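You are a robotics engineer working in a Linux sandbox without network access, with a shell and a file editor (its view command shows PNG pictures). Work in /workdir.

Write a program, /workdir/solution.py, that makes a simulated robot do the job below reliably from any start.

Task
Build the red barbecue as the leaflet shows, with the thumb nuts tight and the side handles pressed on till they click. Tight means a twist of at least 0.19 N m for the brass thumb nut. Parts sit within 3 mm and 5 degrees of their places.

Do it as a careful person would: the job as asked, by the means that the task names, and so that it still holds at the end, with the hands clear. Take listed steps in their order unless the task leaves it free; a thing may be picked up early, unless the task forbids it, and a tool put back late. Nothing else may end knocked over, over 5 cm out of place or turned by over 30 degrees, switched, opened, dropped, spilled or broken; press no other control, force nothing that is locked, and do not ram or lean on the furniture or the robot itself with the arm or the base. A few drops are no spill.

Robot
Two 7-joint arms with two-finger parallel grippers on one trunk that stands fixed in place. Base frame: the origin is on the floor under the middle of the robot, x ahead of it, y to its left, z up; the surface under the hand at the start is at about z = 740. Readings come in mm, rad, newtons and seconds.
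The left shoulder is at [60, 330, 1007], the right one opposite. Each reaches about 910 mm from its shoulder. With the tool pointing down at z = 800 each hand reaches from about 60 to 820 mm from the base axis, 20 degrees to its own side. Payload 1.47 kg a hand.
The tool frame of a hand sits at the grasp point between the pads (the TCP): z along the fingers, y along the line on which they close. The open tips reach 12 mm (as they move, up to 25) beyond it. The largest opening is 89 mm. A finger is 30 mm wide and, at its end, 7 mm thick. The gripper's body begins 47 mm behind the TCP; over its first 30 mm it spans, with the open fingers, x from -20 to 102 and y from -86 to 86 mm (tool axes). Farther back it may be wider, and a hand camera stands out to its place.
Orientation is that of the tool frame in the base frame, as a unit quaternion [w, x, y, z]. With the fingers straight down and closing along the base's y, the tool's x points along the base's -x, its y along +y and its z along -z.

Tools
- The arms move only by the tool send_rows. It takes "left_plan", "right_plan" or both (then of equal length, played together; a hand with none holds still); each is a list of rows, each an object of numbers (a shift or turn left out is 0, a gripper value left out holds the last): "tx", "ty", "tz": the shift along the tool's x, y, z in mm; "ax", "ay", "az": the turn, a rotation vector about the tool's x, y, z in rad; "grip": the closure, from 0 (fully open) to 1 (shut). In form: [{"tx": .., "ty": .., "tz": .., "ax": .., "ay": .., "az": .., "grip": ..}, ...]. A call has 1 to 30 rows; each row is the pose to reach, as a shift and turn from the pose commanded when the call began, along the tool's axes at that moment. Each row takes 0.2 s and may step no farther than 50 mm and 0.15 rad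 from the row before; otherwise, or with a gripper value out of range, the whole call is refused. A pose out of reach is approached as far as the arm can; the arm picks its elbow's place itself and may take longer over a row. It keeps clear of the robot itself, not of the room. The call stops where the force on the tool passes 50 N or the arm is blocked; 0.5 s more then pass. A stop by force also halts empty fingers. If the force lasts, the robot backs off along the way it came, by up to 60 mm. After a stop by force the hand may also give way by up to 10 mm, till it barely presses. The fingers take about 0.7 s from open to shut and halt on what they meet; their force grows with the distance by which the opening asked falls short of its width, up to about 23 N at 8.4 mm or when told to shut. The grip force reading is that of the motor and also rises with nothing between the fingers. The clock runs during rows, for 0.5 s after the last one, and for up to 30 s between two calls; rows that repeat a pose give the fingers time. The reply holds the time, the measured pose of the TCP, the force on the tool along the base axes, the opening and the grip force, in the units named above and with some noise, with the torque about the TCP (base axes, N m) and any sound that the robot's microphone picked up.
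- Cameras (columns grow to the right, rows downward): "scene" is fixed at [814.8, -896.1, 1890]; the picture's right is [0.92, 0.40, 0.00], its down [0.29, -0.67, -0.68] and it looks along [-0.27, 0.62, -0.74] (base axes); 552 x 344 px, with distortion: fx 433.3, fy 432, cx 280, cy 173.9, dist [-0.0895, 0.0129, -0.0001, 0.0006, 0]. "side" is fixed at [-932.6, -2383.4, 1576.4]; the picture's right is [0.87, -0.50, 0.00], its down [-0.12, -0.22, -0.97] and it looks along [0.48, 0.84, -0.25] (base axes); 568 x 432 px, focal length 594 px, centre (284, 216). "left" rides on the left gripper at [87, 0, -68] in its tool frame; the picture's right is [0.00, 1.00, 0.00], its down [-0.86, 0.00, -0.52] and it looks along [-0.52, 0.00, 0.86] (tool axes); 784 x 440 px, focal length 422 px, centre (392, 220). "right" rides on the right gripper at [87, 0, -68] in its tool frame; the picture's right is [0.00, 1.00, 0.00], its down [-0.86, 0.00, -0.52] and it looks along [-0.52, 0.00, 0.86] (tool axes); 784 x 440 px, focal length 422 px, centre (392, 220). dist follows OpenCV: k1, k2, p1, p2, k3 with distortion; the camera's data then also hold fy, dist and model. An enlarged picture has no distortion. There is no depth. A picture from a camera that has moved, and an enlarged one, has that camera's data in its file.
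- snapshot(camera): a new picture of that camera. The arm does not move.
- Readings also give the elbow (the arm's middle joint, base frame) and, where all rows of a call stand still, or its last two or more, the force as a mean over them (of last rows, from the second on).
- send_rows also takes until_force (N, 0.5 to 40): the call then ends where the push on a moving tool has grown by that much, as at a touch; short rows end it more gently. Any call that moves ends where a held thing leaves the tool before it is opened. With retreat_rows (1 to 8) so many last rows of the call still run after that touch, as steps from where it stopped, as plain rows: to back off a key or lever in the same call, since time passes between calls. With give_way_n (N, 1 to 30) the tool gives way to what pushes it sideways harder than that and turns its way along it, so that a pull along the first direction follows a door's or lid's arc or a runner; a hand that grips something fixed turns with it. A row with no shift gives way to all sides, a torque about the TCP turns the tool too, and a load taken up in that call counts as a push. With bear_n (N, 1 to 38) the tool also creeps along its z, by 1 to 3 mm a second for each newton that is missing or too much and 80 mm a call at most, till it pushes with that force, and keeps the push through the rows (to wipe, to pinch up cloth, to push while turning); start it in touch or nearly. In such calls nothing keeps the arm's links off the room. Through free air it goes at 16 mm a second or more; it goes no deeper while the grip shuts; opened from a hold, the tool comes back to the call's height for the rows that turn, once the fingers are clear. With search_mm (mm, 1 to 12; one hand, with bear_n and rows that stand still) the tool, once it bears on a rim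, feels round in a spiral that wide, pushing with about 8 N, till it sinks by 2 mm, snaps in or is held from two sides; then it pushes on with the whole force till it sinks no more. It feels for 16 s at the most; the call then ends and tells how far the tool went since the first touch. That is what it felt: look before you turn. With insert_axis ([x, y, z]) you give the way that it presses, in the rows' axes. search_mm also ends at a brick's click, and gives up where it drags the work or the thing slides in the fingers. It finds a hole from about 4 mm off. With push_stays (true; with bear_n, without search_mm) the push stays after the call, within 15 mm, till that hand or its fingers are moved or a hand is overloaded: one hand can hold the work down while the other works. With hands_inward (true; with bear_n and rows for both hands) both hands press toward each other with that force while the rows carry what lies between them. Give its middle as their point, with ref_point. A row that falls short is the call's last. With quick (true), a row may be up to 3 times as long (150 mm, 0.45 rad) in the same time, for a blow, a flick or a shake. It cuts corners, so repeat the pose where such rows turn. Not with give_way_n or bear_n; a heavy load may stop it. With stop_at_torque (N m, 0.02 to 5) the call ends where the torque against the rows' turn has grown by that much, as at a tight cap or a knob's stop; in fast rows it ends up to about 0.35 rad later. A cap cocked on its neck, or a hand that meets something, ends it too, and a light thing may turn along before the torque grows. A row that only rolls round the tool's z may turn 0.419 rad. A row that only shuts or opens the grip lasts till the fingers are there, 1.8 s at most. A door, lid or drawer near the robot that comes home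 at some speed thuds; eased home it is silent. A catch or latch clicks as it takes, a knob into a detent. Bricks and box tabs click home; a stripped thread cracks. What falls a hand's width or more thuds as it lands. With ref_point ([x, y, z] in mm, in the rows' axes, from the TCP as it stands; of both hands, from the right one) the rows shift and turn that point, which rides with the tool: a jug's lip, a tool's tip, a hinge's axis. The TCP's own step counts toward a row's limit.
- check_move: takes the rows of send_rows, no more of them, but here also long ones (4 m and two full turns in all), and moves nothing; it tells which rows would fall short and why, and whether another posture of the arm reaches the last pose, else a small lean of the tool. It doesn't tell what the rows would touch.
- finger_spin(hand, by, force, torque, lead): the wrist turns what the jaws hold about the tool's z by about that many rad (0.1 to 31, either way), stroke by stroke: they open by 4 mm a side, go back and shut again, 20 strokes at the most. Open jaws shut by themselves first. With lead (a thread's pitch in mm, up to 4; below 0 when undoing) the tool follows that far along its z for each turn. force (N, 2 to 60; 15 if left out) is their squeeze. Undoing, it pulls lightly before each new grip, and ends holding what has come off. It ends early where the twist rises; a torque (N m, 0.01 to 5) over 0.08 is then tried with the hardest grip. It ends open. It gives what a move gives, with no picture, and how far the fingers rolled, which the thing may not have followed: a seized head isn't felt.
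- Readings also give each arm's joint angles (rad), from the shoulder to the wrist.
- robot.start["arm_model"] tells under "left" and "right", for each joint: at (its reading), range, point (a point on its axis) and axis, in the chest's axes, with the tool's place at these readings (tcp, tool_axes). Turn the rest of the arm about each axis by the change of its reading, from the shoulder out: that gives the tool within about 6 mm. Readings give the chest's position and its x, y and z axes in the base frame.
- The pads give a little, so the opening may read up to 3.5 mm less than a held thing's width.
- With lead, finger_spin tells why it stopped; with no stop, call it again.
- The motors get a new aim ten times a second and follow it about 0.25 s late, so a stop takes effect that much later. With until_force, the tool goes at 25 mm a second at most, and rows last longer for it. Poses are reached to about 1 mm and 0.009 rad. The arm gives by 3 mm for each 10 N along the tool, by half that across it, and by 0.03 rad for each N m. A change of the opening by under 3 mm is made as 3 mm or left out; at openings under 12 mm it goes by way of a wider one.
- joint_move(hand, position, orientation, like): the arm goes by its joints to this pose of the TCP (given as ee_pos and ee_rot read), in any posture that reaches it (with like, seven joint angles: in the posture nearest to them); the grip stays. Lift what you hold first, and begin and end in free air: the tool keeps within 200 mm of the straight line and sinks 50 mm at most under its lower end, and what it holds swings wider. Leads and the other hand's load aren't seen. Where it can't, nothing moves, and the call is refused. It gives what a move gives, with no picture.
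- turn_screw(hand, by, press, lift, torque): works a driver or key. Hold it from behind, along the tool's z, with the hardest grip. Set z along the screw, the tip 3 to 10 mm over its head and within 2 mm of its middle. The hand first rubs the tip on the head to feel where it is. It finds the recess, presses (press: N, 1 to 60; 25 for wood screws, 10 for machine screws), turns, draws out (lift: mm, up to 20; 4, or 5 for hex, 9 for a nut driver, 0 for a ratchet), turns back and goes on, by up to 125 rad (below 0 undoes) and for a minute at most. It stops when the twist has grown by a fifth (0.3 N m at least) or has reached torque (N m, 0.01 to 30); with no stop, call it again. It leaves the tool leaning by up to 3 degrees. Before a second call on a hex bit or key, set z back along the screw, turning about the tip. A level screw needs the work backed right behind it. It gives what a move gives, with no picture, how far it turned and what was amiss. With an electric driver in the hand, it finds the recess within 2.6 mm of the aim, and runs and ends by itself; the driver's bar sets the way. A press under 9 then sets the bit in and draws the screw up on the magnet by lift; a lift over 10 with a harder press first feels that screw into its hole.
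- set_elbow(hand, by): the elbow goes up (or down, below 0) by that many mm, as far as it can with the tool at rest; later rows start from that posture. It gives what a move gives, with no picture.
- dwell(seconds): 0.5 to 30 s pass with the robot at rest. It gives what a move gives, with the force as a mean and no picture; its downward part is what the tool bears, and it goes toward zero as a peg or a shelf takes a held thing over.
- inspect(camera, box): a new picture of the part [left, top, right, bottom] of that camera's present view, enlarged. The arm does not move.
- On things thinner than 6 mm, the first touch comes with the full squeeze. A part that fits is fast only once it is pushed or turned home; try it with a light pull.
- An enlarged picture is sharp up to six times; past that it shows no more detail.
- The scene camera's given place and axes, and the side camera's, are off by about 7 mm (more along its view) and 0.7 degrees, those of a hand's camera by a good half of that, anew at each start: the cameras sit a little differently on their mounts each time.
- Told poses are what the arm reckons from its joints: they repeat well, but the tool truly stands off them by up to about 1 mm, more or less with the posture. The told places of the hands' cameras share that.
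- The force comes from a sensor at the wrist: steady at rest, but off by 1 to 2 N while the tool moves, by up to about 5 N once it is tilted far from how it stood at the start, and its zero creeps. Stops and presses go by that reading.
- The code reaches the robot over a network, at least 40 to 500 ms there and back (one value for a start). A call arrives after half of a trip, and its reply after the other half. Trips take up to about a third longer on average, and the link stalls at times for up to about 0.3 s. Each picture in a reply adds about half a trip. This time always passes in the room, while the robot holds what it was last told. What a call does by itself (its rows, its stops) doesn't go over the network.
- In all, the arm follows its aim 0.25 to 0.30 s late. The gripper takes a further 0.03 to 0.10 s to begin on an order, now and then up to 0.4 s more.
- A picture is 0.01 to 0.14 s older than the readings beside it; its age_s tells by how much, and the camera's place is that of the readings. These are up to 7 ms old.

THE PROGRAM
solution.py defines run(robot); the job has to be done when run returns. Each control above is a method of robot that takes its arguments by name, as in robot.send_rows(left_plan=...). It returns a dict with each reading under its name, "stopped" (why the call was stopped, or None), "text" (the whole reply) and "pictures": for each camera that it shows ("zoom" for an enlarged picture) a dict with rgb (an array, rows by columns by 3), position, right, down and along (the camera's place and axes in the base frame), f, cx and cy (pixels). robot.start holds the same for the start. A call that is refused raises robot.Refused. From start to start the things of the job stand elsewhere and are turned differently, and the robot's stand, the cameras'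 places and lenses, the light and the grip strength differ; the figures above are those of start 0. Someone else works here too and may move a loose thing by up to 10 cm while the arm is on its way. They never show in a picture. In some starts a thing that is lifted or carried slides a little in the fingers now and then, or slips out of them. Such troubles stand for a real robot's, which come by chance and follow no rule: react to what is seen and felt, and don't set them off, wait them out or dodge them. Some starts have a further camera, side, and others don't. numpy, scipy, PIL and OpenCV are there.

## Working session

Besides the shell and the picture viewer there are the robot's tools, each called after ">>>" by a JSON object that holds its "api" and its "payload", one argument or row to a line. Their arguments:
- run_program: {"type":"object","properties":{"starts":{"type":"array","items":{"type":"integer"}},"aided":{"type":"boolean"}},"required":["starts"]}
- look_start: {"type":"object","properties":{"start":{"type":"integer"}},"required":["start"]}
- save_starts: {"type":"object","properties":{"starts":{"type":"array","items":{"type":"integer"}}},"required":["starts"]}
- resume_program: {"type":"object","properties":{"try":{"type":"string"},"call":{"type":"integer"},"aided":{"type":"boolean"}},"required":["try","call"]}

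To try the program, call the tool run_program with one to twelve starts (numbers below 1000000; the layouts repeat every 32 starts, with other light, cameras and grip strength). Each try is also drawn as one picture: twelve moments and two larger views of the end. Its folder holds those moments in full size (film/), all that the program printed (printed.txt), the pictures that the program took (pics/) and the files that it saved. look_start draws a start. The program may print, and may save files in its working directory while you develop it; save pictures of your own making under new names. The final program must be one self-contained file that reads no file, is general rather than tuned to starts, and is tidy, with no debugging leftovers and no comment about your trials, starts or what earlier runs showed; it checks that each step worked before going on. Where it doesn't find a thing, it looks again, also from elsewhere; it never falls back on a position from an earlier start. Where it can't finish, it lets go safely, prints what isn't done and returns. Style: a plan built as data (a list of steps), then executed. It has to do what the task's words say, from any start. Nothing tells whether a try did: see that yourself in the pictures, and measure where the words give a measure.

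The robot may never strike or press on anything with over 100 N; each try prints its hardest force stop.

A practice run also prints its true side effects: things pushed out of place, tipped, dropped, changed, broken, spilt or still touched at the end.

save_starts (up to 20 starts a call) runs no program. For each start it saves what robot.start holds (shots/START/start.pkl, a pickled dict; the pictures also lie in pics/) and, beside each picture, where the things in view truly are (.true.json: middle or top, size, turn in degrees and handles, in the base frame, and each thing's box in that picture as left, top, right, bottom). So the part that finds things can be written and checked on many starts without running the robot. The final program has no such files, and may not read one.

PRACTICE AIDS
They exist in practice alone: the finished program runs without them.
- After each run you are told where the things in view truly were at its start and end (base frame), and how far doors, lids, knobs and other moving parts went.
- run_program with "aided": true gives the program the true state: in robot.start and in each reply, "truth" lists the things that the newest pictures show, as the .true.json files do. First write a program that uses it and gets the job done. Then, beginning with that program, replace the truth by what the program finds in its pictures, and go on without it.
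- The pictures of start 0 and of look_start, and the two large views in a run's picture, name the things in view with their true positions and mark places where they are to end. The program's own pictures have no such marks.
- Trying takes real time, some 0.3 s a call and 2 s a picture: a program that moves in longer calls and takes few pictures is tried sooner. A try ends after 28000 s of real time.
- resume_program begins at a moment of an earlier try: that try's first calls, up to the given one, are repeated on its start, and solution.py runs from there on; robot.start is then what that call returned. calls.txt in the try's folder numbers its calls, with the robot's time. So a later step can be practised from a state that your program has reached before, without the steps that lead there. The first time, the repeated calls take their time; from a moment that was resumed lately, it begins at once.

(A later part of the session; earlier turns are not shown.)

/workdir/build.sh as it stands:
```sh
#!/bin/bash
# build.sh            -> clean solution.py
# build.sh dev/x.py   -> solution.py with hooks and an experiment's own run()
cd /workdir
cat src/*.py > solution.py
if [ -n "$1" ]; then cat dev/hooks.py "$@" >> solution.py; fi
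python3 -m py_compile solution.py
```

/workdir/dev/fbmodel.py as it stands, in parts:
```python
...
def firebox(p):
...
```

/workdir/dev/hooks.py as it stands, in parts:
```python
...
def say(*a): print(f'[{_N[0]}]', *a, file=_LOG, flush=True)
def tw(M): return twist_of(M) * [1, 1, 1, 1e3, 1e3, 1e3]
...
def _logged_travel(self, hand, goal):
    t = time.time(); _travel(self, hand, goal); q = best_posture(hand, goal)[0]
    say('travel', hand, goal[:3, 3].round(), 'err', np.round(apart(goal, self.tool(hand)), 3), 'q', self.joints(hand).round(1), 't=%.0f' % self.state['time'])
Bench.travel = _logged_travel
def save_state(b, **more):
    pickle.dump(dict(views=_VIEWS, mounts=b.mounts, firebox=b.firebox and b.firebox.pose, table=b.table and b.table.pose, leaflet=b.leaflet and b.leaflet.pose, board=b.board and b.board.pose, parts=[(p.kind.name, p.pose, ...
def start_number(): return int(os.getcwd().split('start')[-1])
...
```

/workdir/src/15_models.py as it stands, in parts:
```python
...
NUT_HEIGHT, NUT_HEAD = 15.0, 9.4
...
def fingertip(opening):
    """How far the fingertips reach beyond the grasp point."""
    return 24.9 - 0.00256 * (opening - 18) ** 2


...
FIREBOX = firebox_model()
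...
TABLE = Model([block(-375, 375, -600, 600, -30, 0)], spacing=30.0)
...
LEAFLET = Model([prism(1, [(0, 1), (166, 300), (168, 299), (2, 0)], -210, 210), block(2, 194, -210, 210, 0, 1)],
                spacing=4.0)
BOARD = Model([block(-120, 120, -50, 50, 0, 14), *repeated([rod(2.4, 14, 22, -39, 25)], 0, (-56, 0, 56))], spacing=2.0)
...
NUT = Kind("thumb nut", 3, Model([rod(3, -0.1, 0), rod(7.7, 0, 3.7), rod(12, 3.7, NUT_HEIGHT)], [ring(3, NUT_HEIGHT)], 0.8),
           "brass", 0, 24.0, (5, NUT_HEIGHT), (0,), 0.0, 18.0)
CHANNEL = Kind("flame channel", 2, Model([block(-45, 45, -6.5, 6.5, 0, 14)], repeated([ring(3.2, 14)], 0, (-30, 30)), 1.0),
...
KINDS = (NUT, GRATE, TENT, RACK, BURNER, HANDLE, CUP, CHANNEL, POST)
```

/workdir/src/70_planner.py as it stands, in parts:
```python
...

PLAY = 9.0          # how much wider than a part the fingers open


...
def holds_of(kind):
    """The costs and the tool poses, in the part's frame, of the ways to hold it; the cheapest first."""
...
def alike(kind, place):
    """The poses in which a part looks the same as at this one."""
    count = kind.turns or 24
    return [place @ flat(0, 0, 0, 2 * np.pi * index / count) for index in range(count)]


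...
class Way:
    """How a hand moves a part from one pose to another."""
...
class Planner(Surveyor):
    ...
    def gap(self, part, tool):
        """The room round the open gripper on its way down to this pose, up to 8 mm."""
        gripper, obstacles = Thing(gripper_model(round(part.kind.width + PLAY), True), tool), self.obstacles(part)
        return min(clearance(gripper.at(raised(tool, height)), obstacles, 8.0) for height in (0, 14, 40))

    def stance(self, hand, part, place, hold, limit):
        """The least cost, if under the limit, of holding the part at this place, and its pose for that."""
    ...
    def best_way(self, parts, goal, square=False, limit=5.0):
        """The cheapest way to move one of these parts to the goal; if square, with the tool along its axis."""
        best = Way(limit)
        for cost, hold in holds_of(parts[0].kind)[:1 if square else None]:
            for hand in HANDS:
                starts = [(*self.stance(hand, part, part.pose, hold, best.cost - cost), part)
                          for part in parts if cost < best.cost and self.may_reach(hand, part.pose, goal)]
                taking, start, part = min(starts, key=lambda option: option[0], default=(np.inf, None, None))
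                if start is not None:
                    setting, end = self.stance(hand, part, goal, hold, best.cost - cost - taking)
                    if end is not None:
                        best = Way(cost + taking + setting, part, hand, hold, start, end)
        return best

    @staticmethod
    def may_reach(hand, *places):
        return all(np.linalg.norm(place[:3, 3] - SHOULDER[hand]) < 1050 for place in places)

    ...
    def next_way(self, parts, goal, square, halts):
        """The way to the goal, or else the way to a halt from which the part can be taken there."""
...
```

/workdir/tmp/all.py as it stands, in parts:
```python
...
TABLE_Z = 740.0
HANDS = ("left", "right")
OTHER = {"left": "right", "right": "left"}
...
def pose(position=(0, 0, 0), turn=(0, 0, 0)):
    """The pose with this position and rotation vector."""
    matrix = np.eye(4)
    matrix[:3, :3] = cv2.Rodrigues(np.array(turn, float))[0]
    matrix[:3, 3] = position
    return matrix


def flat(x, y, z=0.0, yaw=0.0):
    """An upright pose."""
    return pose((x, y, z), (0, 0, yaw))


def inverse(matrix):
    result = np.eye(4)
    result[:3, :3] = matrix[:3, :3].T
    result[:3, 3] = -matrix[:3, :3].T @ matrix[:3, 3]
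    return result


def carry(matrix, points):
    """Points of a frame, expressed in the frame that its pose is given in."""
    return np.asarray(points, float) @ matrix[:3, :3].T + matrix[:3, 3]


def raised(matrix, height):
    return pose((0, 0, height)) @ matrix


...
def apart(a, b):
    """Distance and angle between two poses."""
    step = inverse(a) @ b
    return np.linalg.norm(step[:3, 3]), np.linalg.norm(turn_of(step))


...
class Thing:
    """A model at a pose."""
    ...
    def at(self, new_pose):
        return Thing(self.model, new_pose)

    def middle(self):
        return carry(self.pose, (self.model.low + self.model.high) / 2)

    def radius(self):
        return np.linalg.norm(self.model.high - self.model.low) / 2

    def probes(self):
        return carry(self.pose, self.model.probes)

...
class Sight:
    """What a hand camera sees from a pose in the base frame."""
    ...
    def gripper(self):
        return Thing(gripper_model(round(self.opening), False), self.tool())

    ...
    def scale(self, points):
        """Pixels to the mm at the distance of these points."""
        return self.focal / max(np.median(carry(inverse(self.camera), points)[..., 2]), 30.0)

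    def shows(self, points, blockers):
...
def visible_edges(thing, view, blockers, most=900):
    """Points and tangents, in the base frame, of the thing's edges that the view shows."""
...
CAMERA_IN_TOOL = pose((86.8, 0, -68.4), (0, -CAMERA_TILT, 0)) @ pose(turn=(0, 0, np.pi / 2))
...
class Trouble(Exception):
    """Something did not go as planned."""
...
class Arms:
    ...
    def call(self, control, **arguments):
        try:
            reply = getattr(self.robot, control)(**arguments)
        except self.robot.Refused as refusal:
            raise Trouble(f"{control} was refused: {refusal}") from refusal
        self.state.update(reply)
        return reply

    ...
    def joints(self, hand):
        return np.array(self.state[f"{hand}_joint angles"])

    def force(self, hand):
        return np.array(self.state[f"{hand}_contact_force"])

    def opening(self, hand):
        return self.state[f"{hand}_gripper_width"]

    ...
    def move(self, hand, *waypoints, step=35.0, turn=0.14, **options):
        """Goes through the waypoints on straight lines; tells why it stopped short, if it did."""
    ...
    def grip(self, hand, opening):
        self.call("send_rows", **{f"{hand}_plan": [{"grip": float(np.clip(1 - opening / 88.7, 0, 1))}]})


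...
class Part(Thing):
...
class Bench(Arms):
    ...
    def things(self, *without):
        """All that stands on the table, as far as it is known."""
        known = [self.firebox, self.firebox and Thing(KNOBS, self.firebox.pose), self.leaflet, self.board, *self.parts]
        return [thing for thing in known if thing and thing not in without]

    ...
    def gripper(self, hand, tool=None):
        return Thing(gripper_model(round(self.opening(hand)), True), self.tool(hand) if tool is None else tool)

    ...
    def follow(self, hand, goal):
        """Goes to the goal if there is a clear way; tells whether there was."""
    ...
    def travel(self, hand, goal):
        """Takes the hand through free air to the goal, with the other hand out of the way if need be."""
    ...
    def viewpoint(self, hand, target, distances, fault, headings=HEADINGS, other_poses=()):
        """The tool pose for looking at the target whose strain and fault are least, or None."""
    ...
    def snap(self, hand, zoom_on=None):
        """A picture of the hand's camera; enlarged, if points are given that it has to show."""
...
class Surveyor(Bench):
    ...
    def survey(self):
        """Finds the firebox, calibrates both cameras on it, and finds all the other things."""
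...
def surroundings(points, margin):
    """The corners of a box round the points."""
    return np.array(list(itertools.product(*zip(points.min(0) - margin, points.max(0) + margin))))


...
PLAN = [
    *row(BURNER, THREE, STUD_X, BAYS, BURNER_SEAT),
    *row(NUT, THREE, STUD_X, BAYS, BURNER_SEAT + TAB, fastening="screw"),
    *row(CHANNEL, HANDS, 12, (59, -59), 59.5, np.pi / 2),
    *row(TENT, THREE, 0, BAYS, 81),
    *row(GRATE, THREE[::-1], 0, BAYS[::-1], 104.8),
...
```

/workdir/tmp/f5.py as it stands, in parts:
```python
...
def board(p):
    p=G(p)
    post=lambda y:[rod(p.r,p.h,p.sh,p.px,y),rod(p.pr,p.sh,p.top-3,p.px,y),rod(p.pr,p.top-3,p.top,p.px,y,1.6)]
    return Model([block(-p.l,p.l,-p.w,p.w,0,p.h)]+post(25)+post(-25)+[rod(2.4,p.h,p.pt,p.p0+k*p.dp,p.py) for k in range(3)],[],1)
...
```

```bash
cd /workdir && python3 - <<'E'
s=open('src/70_planner.py').read()
s=s.replace('''PLAY = 9.0          # how much wider than a part the fingers open
''','''PLAY = 6.0          # how much wider than a part the fingers open, at the least
''')
s=s.replace('''        best = Way(limit)
        for cost, hold in holds_of(parts[0].kind)[:1 if square else None]:
            for hand in HANDS:
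                starts = [(*self.stance(hand, part, part.pose, hold, best.cost - cost), part)
                          for part in parts if cost < best.cost and self.may_reach(hand, part.pose, goal)]
                taking, start, part = min(starts, key=lambda option: option[0], default=(np.inf, None, None))
                if start is not None:
                    setting, end = self.stance(hand, part, goal, hold, best.cost - cost - taking)
                    if end is not None:
                        best = Way(cost + taking + setting, part, hand, hold, start, end)
        return best
''','''        best = Way(limit)
        for (cost, hold), hand in itertools.product(holds_of(parts[0].kind)[:1 if square else None], HANDS):
            for rank, part in enumerate(parts):
                spent = cost + 0.4 * rank
                if spent < best.cost and self.may_reach(hand, part.pose, goal):
                    taking, start = self.stance(hand, part, part.pose, hold, best.cost - spent)
                    if start is not None:
                        setting, end = self.stance(hand, part, goal, hold, best.cost - spent - taking)
                        if end is not None:
                            best = Way(spent + taking + setting, part, hand, hold, start, end)
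        return best
''')
s=s.replace('"""The cheapest way to move one of these parts to the goal; if square, with the tool along its axis."""','"""The cheapest way to move one of the parts, rather an early one, to the goal; if square, without a lean."""')
open('src/70_planner.py','w').write(s)
E
cat > src/80_fitter.py <<'E'


# ---------------------------------------------------------------------------------------------
# Taking, setting and fastening parts
# ---------------------------------------------------------------------------------------------

IN_HAND = np.array([3.0, 1.0, 3.0, 0.015, 0.08, 0.015])      # how far a part may be off in the tool's frame
NUT_TORQUE = 0.3


class Fitter(Planner):
    """Moves parts to their seats."""

    def load(self, hand):
        """The part in the hand, with its pose brought up to date."""
        part, in_hand = self.held[hand]
        part.pose = self.tool(hand) @ in_hand
        return part

    def tool_for(self, hand, place, height=0.0):
        """The tool pose that has the part in the hand so high over this place."""
        return raised(place, height) @ inverse(self.held[hand][1])

    def go(self, hand, *waypoints, **options):
        stop = self.move(hand, *waypoints, **options)
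        if stop:
            raise Trouble(f"the {hand} hand was stopped: {stop}")

    def take(self, way):
        hand, part, kind = way.hand, way.part, way.part.kind
        part.pose = way.start
        tool = part.pose @ way.hold
        hover = part.probes()[:, 2].max() - carry(tool, (0, 0, fingertip(kind.width)))[2] + 30
        self.travel(hand, raised(tool, hover))
        self.grip(hand, kind.width + PLAY + min(self.gap(part, tool), 4))
        seen = fit(part, [self.snap(hand)], self.things(part), (3, 3, 0.7, 0.003, 0.003, 0.03), (3, 1.5, 0.7),
                   pose(part.middle()))
        if seen.match < 0.3:
            raise Trouble(f"the {kind.name} isn't where it was")
        part.pose = seen.pose
        tool = part.pose @ way.hold
        self.go(hand, raised(tool, hover - 20))
        if self.move(hand, tool, step=4.0, until_force=6):
            if apart(self.tool(hand), tool)[0] > 3:
                raise Trouble(f"the fingers met something on their way round the {kind.name}")
            self.go(hand, raised(self.aim[hand], 1.5))
        self.grip(hand, 0)
        if not -4.5 < self.opening(hand) - kind.width < 2:
            raise Trouble(f"the fingers didn't close on the {kind.name}")
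        self.held[hand] = (part, inverse(way.hold))
        self.go(hand, raised(self.aim[hand], 20), step=8.0)

    def aligned(self, view, blockers):
        """The view, its camera's pose corrected by the firebox that it shows."""
        seen = fit(self.firebox, [view], blockers, (1, 1, 1, 0.003, 0.003, 0.003), (2, 1, 0.5), view.camera)
        if seen.match > 0.3:
            view.camera = self.firebox.pose @ inverse(seen.pose) @ view.camera
        return view

    def watch(self, hand, part):
        """A picture of the part at this hand, taken by the other one from where it tells most, or None."""
        other, tool = OTHER[hand], self.aim[hand]
        blockers, frame = [*self.things(part), self.gripper(hand)], pose(part.middle())
        lever = np.array([1, 1, 1, part.radius(), part.radius(), part.radius() * (part.kind.turns > 0) + 1e-3])

        def knowledge(sight):
            points, tangents = visible_edges(part, sight, blockers, 60)
            motion = sight.motion(points, tangents, frame)[2] / sight.scale(points) / lever if len(points) else np.zeros((1, 6))
            return motion.T @ motion

        known = knowledge(Sight(tool @ CAMERA_IN_TOOL, self.opening(hand))) + 0.1 * np.eye(6)

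        def fault(sight):
            doubt = np.sqrt(np.diag(np.linalg.inv(known + knowledge(sight)))[:6 if part.kind.turns else 5].sum())
            return 3 * doubt + np.linalg.norm(sight.camera[:3, 3] - frame[:3, 3]) / 500

        post, _ = self.viewpoint(other, part.middle(), (300 + part.radius() / 2, 480), fault,
                                 other_poses=[raised(tool, -part.kind.lead - 12), raised(tool, 60)])
        if post is None or not self.follow(other, post):
            return None
        return self.snap(other, surroundings(part.probes(), 45))

    def measure(self, hand, part, spread, frame):
        """The fit of a part at the firebox and near this hand, from the pictures of both hands."""
        views = [view for view in (self.snap(hand), self.watch(hand, part)) if view]
        others = [*self.things(part, self.firebox), self.gripper(hand)]
        rough = fit(part, views, [self.firebox, *others], spread, (4, 2), frame)
        views = [self.aligned(view, [*others, part.at(rough.pose)]) for view in views]
        return fit(part.at(rough.pose), views, [self.firebox, *others], spread, (1.5, 0.8, 0.4), frame)

    def bring(self, hand, seat):
        """Takes the part in the hand to just over its seat, and lines it up by sight."""
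        lead = self.held[hand][0].kind.lead
        self.travel(hand, self.tool_for(hand, seat, lead + 10))
        for _ in range(3):
            part = self.load(hand)
            seen = self.measure(hand, part, IN_HAND, self.tool(hand) @ flat(0, 0, 15))
            if seen.match < 0.3:
                raise Trouble(f"the {part.kind.name} isn't in the fingers as it was")
            shift = np.linalg.norm(part.at(seen.pose).probes() - part.probes(), axis=1).max()
            self.held[hand] = (part, inverse(self.tool(hand)) @ seen.pose)
            self.go(hand, self.tool_for(hand, seat, lead + (5 if shift < 4 else 10)), step=10.0)
            if shift < 4:
                return

    def lower(self, hand, seat, force=4.0):
        """Lowers the part until it bears on something; tells how high over its seat it is then."""
        stop = self.move(hand, self.tool_for(hand, seat, -3), step=1.2, until_force=force)
        return (self.load(hand).middle() - self.load(hand).at(seat).middle())[2]

    def release(self, hand):
        part = self.load(hand)
        self.grip(hand, part.kind.width + PLAY)
        del self.held[hand]
        top = part.probes()[:, 2].max() - carry(self.aim[hand], (0, 0, fingertip(part.kind.width)))[2]
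        self.go(hand, raised(self.aim[hand], top + 30), step=10.0)

    def screw(self, hand):
        for _ in range(4):
            reply = self.call("finger_spin", hand=hand, by=28.0, lead=1.0, torque=NUT_TORQUE)
            self.aim[hand] = self.tool(hand)
            if reply["stopped"]:
                return

    def mount(self, step, later):
        """Takes a part to the step's seat, by way of a halt if need be."""
        goal = self.firebox.pose @ step.seat
        halts = [self.firebox.pose @ other.seat for other in later if other.kind is step.kind and not other.fastening]
        parts = sorted((part for part in self.parts if part.kind is step.kind and not part.mounted),
                       key=lambda part: -part.middle()[1] * step.seat[1, 3])
        way, direct = self.next_way(parts, goal, step.fastening == "screw", halts)
        hand, part = way.hand, way.part
        self.take(way)
        if way.end[2, 3] < TABLE_Z + 30:
            self.travel(hand, self.tool_for(hand, way.end, 10))
        else:
            self.bring(hand, way.end)
        self.lower(hand, way.end)
        if direct and step.fastening == "screw":
            self.screw(hand)
        self.release(hand)
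        if direct:
            seen = self.measure(hand, part.at(way.end) and part, (2, 2, 2, 0.03, 0.03, 0.03), pose(part.middle()))
            part.pose, part.mounted = seen.pose, True
        return direct
E
python3 - <<'E'
s=open('/workdir/src/15_models.py').read()
s=s.replace('"brass", 0, 24.0, (5, NUT_HEIGHT), (0,), 0.0, 18.0)','"brass", 0, 24.0, (5, NUT_HEIGHT), (0,), 9.0, 18.0)')
open('/workdir/src/15_models.py','w').write(s)
s=open('/workdir/dev/hooks.py').read()
s+='''
KBN = {k.name: k for k in KINDS}
def restore(b, S):
    b.mounts = S['mounts']; b.firebox = Thing(FIREBOX, S['firebox']); b.table = Thing(TABLE, S['table']); b.leaflet = Thing(LEAFLET, S['leaflet']); b.board = S['board'] is not None and Thing(BOARD, S['board']) or None
    b.parts = [Part(KBN[n].model, T, KBN[n], m) for n, T, m in S['parts']]; b.aim = S['aim']
_CK = {}
def checkpoint(b, k):
    _CK[k] = dict(k=k, n=_N[0], time=b.state['time'], aim=dict(b.aim), mounts=b.mounts, firebox=b.firebox.pose, table=b.table.pose, leaflet=b.leaflet.pose, board=b.board and b.board.pose, parts=[(p.kind.name, p.pose, p.mounted) for p in b.parts])
    pickle.dump(_CK, open('ck.pkl', 'wb')); say('CHECKPOINT', k, 'time %.1f cpu %.0f real %.0f' % (b.state['time'], time.process_time(), time.time() - _T0)); save_state(b)
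def resumed(b):
    """the checkpoint named in tmp/resume.txt (run folder, step), if this is a resumed try"""
    if b.state['time'] < 1: return None
    run, k = open('/workdir/tmp/resume.txt').read().split(); S = pickle.load(open(f'/workdir/runs/{run}/ck.pkl', 'rb'))[int(k)]
    restore(b, S); _N[0] = S['n']; say('resumed', run, k, S['time'], b.state['time']); return int(k)
def wrap_method(cls, name, after):
    old = getattr(cls, name)
    def new(self, *a, **k):
        r = old(self, *a, **k); after(self, r, *a, **k); return r
    setattr(cls, name, new)
def F(b, hand): return 'F', b.force(hand).round(1), 'T', np.round(b.state[hand + '_ft_torque'], 2), 'w', b.opening(hand)
_fit = fit
_QUIET = [True]
def fit(thing, views, blockers, spread, reaches, frame=None):
    r = _fit(thing, views, blockers, spread, reaches, frame)
    if not _QUIET[0]:
        f = pose(thing.middle()) if frame is None or thing.model is not FIREBOX else frame
        say('   fit', getattr(getattr(thing, 'kind', None), 'name', 'firebox' if thing.model is FIREBOX else '-'), [v.n for v in views], 'match %.2f' % r.match, 'moved', tw(inverse(f) @ r.pose @ inverse(thing.pose) @ f).round(1))
        _FITS.append(dict(ns=[v.n for v in views], cams=[v.camera for v in views], kind=[k.name for k in KINDS if k.model is thing.model], pose=r.pose))
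    return r
_FITS = []
if 'Fitter' in globals():
    wrap_method(Planner, 'next_way', lambda b, r, *a: say('WAY', r[0].hand, 'cost %.2f' % r[0].cost, 'lean %.2f' % np.arcsin((r[0].start @ r[0].hold)[2, 0]), 'from', r[0].start[:3, 3].round(), 'to', r[0].end[:3, 3].round(), 'direct' if r[1] else 'HALT'))
    wrap_method(Fitter, 'take', lambda b, r, way: say('took', *F(b, way.hand)))
    wrap_method(Fitter, 'lower', lambda b, r, hand, seat, *a, **k: say('lowered: height %.1f' % r, 'off', tw(inverse(seat) @ b.load(hand).pose).round(1), *F(b, hand)))
'''
s=s.replace("pickle.dump(dict(views=_VIEWS,","pickle.dump(dict(views=_VIEWS, fits=_FITS,")
s=s.replace("say('travel', hand, goal[:3, 3].round(), 'err', np.round(apart(goal, self.tool(hand)), 3), 'q', self.joints(hand).round(1), 't=%.0f' % self.state['time'])","_QUIET[0] or say('travel', hand, goal[:3, 3].round(), 'err', np.round(apart(goal, self.tool(hand)), 3), 'q', self.joints(hand).round(1))")
open('/workdir/dev/hooks.py','w').write(s)
E
cat > dev/x_run.py <<'E'

def run(robot):
    b = Fitter(robot); last = int(open('/workdir/tmp/last.txt').read())
    try:
        first = resumed(b)
        if first is None:
            b.survey(); first = 0
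        _QUIET[0] = False
        for k in range(first, last):
            checkpoint(b, k); st = PLAN[k]; say('=== STEP', k, st.name)
            for leg in range(3):
                if b.mount(st, PLAN[k + 1:]): break
            p = min((p for p in b.parts if p.mounted and p.kind is st.kind), key=lambda p: apart(p.pose, b.firebox.pose @ st.seat)[0])
            say('RESULT', st.name, min((tw(inverse(s) @ p.pose) for s in alike(st.kind, b.firebox.pose @ st.seat)), key=lambda t: abs(t[5])).round(1))
        checkpoint(b, last)
    except Exception:
        say(traceback.format_exc()); save_state(b)
E
echo 3 > tmp/last.txt; ./build.sh dev/x_run.py
```

```text
(no output)
```

>>> {"api": "run_program", "payload": {
  "starts": [65]
}}

```text
start 65: the program ran to its end; ended at 104 s after 47 calls; force stops 0; side effects: none; picture: runs/015_start65/film.png
truly, at the start (base frame, mm): red firebox middle [591.0, -23.0, 796.0], turned -87.0 degrees; short burner tube middle [368.0, -307.0, 749.0], turned -81.0 degrees; short heat tent middle [588.0, -492.0, 750.0], turned -3.0 degrees; narrow iron grate middle [386.0, 309.0, 746.0], turned -94.0 degrees; short burner tube middle [379.0, -375.0, 749.0], turned -85.0 degrees; short heat tent middle [681.0, -478.0, 750.0], turned -3.0 degrees; narrow iron grate middle [424.0, 467.0, 746.0], turned -90.0 degrees; short burner tube middle [365.0, -451.0, 749.0], turned -82.0 degrees; short heat tent middle [844.0, -482.0, 750.0], turned -47.0 degrees; narrow iron grate middle [635.0, 363.0, 746.0], turned -4.0 degrees; flame channel middle [339.0, 200.0, 747.0], turned 2.0 degrees; rack post middle [494.0, -523.0, 806.0], turned -88.0 degrees; flame channel middle [393.0, -104.0, 747.0], turned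 -110.0 degrees; rack post middle [496.0, -573.0, 806.0], turned -88.0 degrees; warming rack middle [302.0, -40.0, 748.0], turned -90.0 degrees; grease cup middle [754.0, -315.0, 761.0], turned 99.0 degrees
truly, at the end (base frame, mm): red firebox middle [591.0, -23.0, 796.0], turned -87.0 degrees; short burner tube middle [368.0, -307.0, 749.0], turned -81.0 degrees; short heat tent middle [588.0, -492.0, 750.0], turned -3.0 degrees; narrow iron grate middle [386.0, 309.0, 746.0], turned -94.0 degrees; short burner tube middle [379.0, -375.0, 749.0], turned -85.0 degrees; short heat tent middle [681.0, -478.0, 750.0], turned -3.0 degrees; narrow iron grate middle [424.0, 467.0, 746.0], turned -90.0 degrees; short burner tube middle [365.0, -451.0, 749.0], turned -82.0 degrees; short heat tent middle [844.0, -482.0, 750.0], turned -47.0 degrees; narrow iron grate middle [635.0, 363.0, 746.0], turned -4.0 degrees; flame channel middle [339.0, 200.0, 747.0], turned 2.0 degrees; rack post middle [494.0, -523.0, 806.0], turned -88.0 degrees; flame channel middle [393.0, -104.0, 747.0], turned -110.0 degrees; rack post middle [496.0, -573.0, 806.0], turned -88.0 degrees; warming rack middle [302.0, -40.0, 748.0], turned -90.0 degrees; grease cup middle [754.0, -315.0, 761.0], turned 99.0 degrees
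```

```bash
cd /workdir; cat $(ls -d runs/* | tail -1)/dev.txt | cut -c1-260
```

```text
[45] CHECKPOINT 0 time 80.1 cpu 30 real 119
[45] === STEP 0 left burner
[45] WAY left cost 0.61 lean 0.31 from [ 453. -292.  741.] to [682. 110. 796.] direct
[47] Traceback (most recent call last):
  File "solution.py", line 1601, in run
    if b.mount(st, PLAN[k + 1:]): break
       ~~~~~~~^^^^^^^^^^^^^^^^^^
  File "solution.py", line 1481, in mount
    self.take(way)
    ~~~~~~~~~^^^^^
  File "solution.py", line 1573, in new
    r = old(self, *a, **k); after(self, r, *a, **k); return r
  File "solution.py", line 1382, in take
    self.travel(hand, raised(tool, hover))
    ~~~~~~~~~~~^^^^^^^^^^^^^^^^^^^^^^^^^^^
  File "solution.py", line 1549, in _logged_travel
    t = time.time(); _travel(self, hand, goal); q = best_posture(hand, goal)[0]
                     ~~~~~~~^^^^^^^^^^^^^^^^^^
  File "solution.py", line 1051, in travel
    raise Trouble(f"the {hand} arm has no clear way to {goal[:3, 3].round()}")
<run_path>.Trouble: the left arm has no clear way to [ 355. -308.  813.]
```

```bash
cd /workdir && ls -la . src dev tmp | head -120 && wc -l src/*.py
```

```text
.:
total 132
drwxr-xr-x 10 agent agent  4096 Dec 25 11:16 .
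drwxr-xr-x 22 root  root   4096 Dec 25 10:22 ..
drwxr-xr-x  2 agent agent  4096 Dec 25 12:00 __pycache__
-rwxr-xr-x  1 agent agent   268 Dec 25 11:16 build.sh
drwxr-xr-x  3 agent agent  4096 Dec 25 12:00 dev
drwxr-xr-x  2 agent agent  4096 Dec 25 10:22 pics
drwxr-xr-x 32 agent agent  4096 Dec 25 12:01 runs
drwxr-xr-x 34 agent agent  4096 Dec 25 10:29 shots
-rw-r--r--  1 agent agent 82024 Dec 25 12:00 solution.py
drwxr-xr-x  2 agent agent  4096 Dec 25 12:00 src
drwxr-xr-x  3 agent agent  4096 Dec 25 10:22 start0
drwxr-xr-x  2 agent agent  4096 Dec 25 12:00 tmp

dev:
total 88
drwxr-xr-x  3 agent agent 4096 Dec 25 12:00 .
drwxr-xr-x 10 agent agent 4096 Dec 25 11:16 ..
drwxr-xr-x  2 agent agent 4096 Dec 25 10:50 __pycache__
-rw-r--r--  1 agent agent 3828 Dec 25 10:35 ba.py
-rw-r--r--  1 agent agent 4260 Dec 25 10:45 fbmodel.py
-rw-r--r--  1 agent agent 4672 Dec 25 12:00 hooks.py
-rw-r--r--  1 agent agent 2210 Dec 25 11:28 lib.py
-rw-r--r--  1 agent agent 1652 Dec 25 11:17 mock.py
-rw-r--r--  1 agent agent 4762 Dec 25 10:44 offl.py
-rw-r--r--  1 agent agent 1076 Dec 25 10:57 ortho0.py
-rw-r--r--  1 agent agent 1984 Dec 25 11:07 shape.py
-rw-r--r--  1 agent agent 1050 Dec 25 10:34 sheet.py
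-rw-r--r--  1 agent agent  577 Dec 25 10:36 tri.py
-rw-r--r--  1 agent agent 1512 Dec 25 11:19 x_jm.py
-rw-r--r--  1 agent agent 1908 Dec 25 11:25 x_measure.py
-rw-r--r--  1 agent agent  792 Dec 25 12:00 x_run.py
-rw-r--r--  1 agent agent  941 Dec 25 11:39 x_survey.py
-rw-r--r--  1 agent agent 2528 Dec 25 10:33 xlib.py
-rw-r--r--  1 agent agent 1023 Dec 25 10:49 ylib.py

src:
total 104
drwxr-xr-x  2 agent agent  4096 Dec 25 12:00 .
drwxr-xr-x 10 agent agent  4096 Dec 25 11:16 ..
-rw-r--r--  1 agent agent  9148 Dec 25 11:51 10_geometry.py
-rw-r--r--  1 agent agent  6913 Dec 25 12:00 15_models.py
-rw-r--r--  1 agent agent 12294 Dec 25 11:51 20_vision.py
-rw-r--r--  1 agent agent  9882 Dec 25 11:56 25_finding.py
-rw-r--r--  1 agent agent  4802 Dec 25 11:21 30_kinematics.py
-rw-r--r--  1 agent agent  3735 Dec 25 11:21 40_arms.py
-rw-r--r--  1 agent agent  7577 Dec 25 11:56 50_bench.py
-rw-r--r--  1 agent agent  7336 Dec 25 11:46 60_survey.py
-rw-r--r--  1 agent agent  6479 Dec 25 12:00 70_planner.py
-rw-r--r--  1 agent agent  7331 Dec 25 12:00 80_fitter.py
-rw-r--r--  1 agent agent  1063 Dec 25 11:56 85_plan.py

tmp:
total 98264
drwxr-xr-x  2 agent agent     4096 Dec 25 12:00 .
drwxr-xr-x 10 agent agent     4096 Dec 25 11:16 ..
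-rw-r--r--  1 agent agent   528055 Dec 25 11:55 a.png
-rw-r--r--  1 agent agent    69233 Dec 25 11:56 all.py
-rw-r--r--  1 agent agent  2312916 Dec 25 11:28 b.png
-rw-r--r--  1 agent agent     6037 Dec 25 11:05 cal.pkl
-rw-r--r--  1 agent agent      895 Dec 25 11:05 cal.py
-rw-r--r--  1 agent agent    43967 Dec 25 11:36 det.pkl
-rw-r--r--  1 agent agent     1449 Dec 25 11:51 det.py
-rw-r--r--  1 agent agent      607 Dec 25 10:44 f1.py
-rw-r--r--  1 agent agent     1029 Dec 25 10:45 f2.py
-rw-r--r--  1 agent agent     1349 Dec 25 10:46 f3.py
-rw-r--r--  1 agent agent     1780 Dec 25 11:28 f4.py
-rw-r--r--  1 agent agent     1871 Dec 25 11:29 f5.py
-rw-r--r--  1 agent agent      999 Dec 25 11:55 f6.py
-rw-r--r--  1 agent agent 23839367 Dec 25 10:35 fb0.pkl
-rw-r--r--  1 agent agent 68374682 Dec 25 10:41 fb1.pkl
-rw-r--r--  1 agent agent     5156 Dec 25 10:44 fit1.pkl
-rw-r--r--  1 agent agent     5232 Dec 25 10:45 fit2.pkl
-rw-r--r--  1 agent agent     5061 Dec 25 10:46 fit3.pkl
-rw-r--r--  1 agent agent      961 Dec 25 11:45 g.py
-rw-r--r--  1 agent agent        2 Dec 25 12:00 last.txt
-rw-r--r--  1 agent agent   518180 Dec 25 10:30 layouts.png
-rw-r--r--  1 agent agent      654 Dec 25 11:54 nut.py
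-rw-r--r--  1 agent agent     1218 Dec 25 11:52 o1.txt
-rw-r--r--  1 agent agent     1229 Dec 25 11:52 o2.txt
-rw-r--r--  1 agent agent     1289 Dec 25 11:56 plan.py
-rw-r--r--  1 agent agent   467146 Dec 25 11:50 prof
-rw-r--r--  1 agent agent  1034169 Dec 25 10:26 s0.png
-rw-r--r--  1 agent agent  1656520 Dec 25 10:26 scenes_a.png
-rw-r--r--  1 agent agent  1651814 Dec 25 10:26 scenes_b.png
-rw-r--r--  1 agent agent      451 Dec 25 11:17 z.py
  230 src/10_geometry.py
  111 src/15_models.py
  242 src/20_vision.py
  175 src/25_finding.py
   88 src/30_kinematics.py
   94 src/40_arms.py
  145 src/50_bench.py
  137 src/60_survey.py
  126 src/70_planner.py
  145 src/80_fitter.py
   31 src/85_plan.py
 1524 total
```

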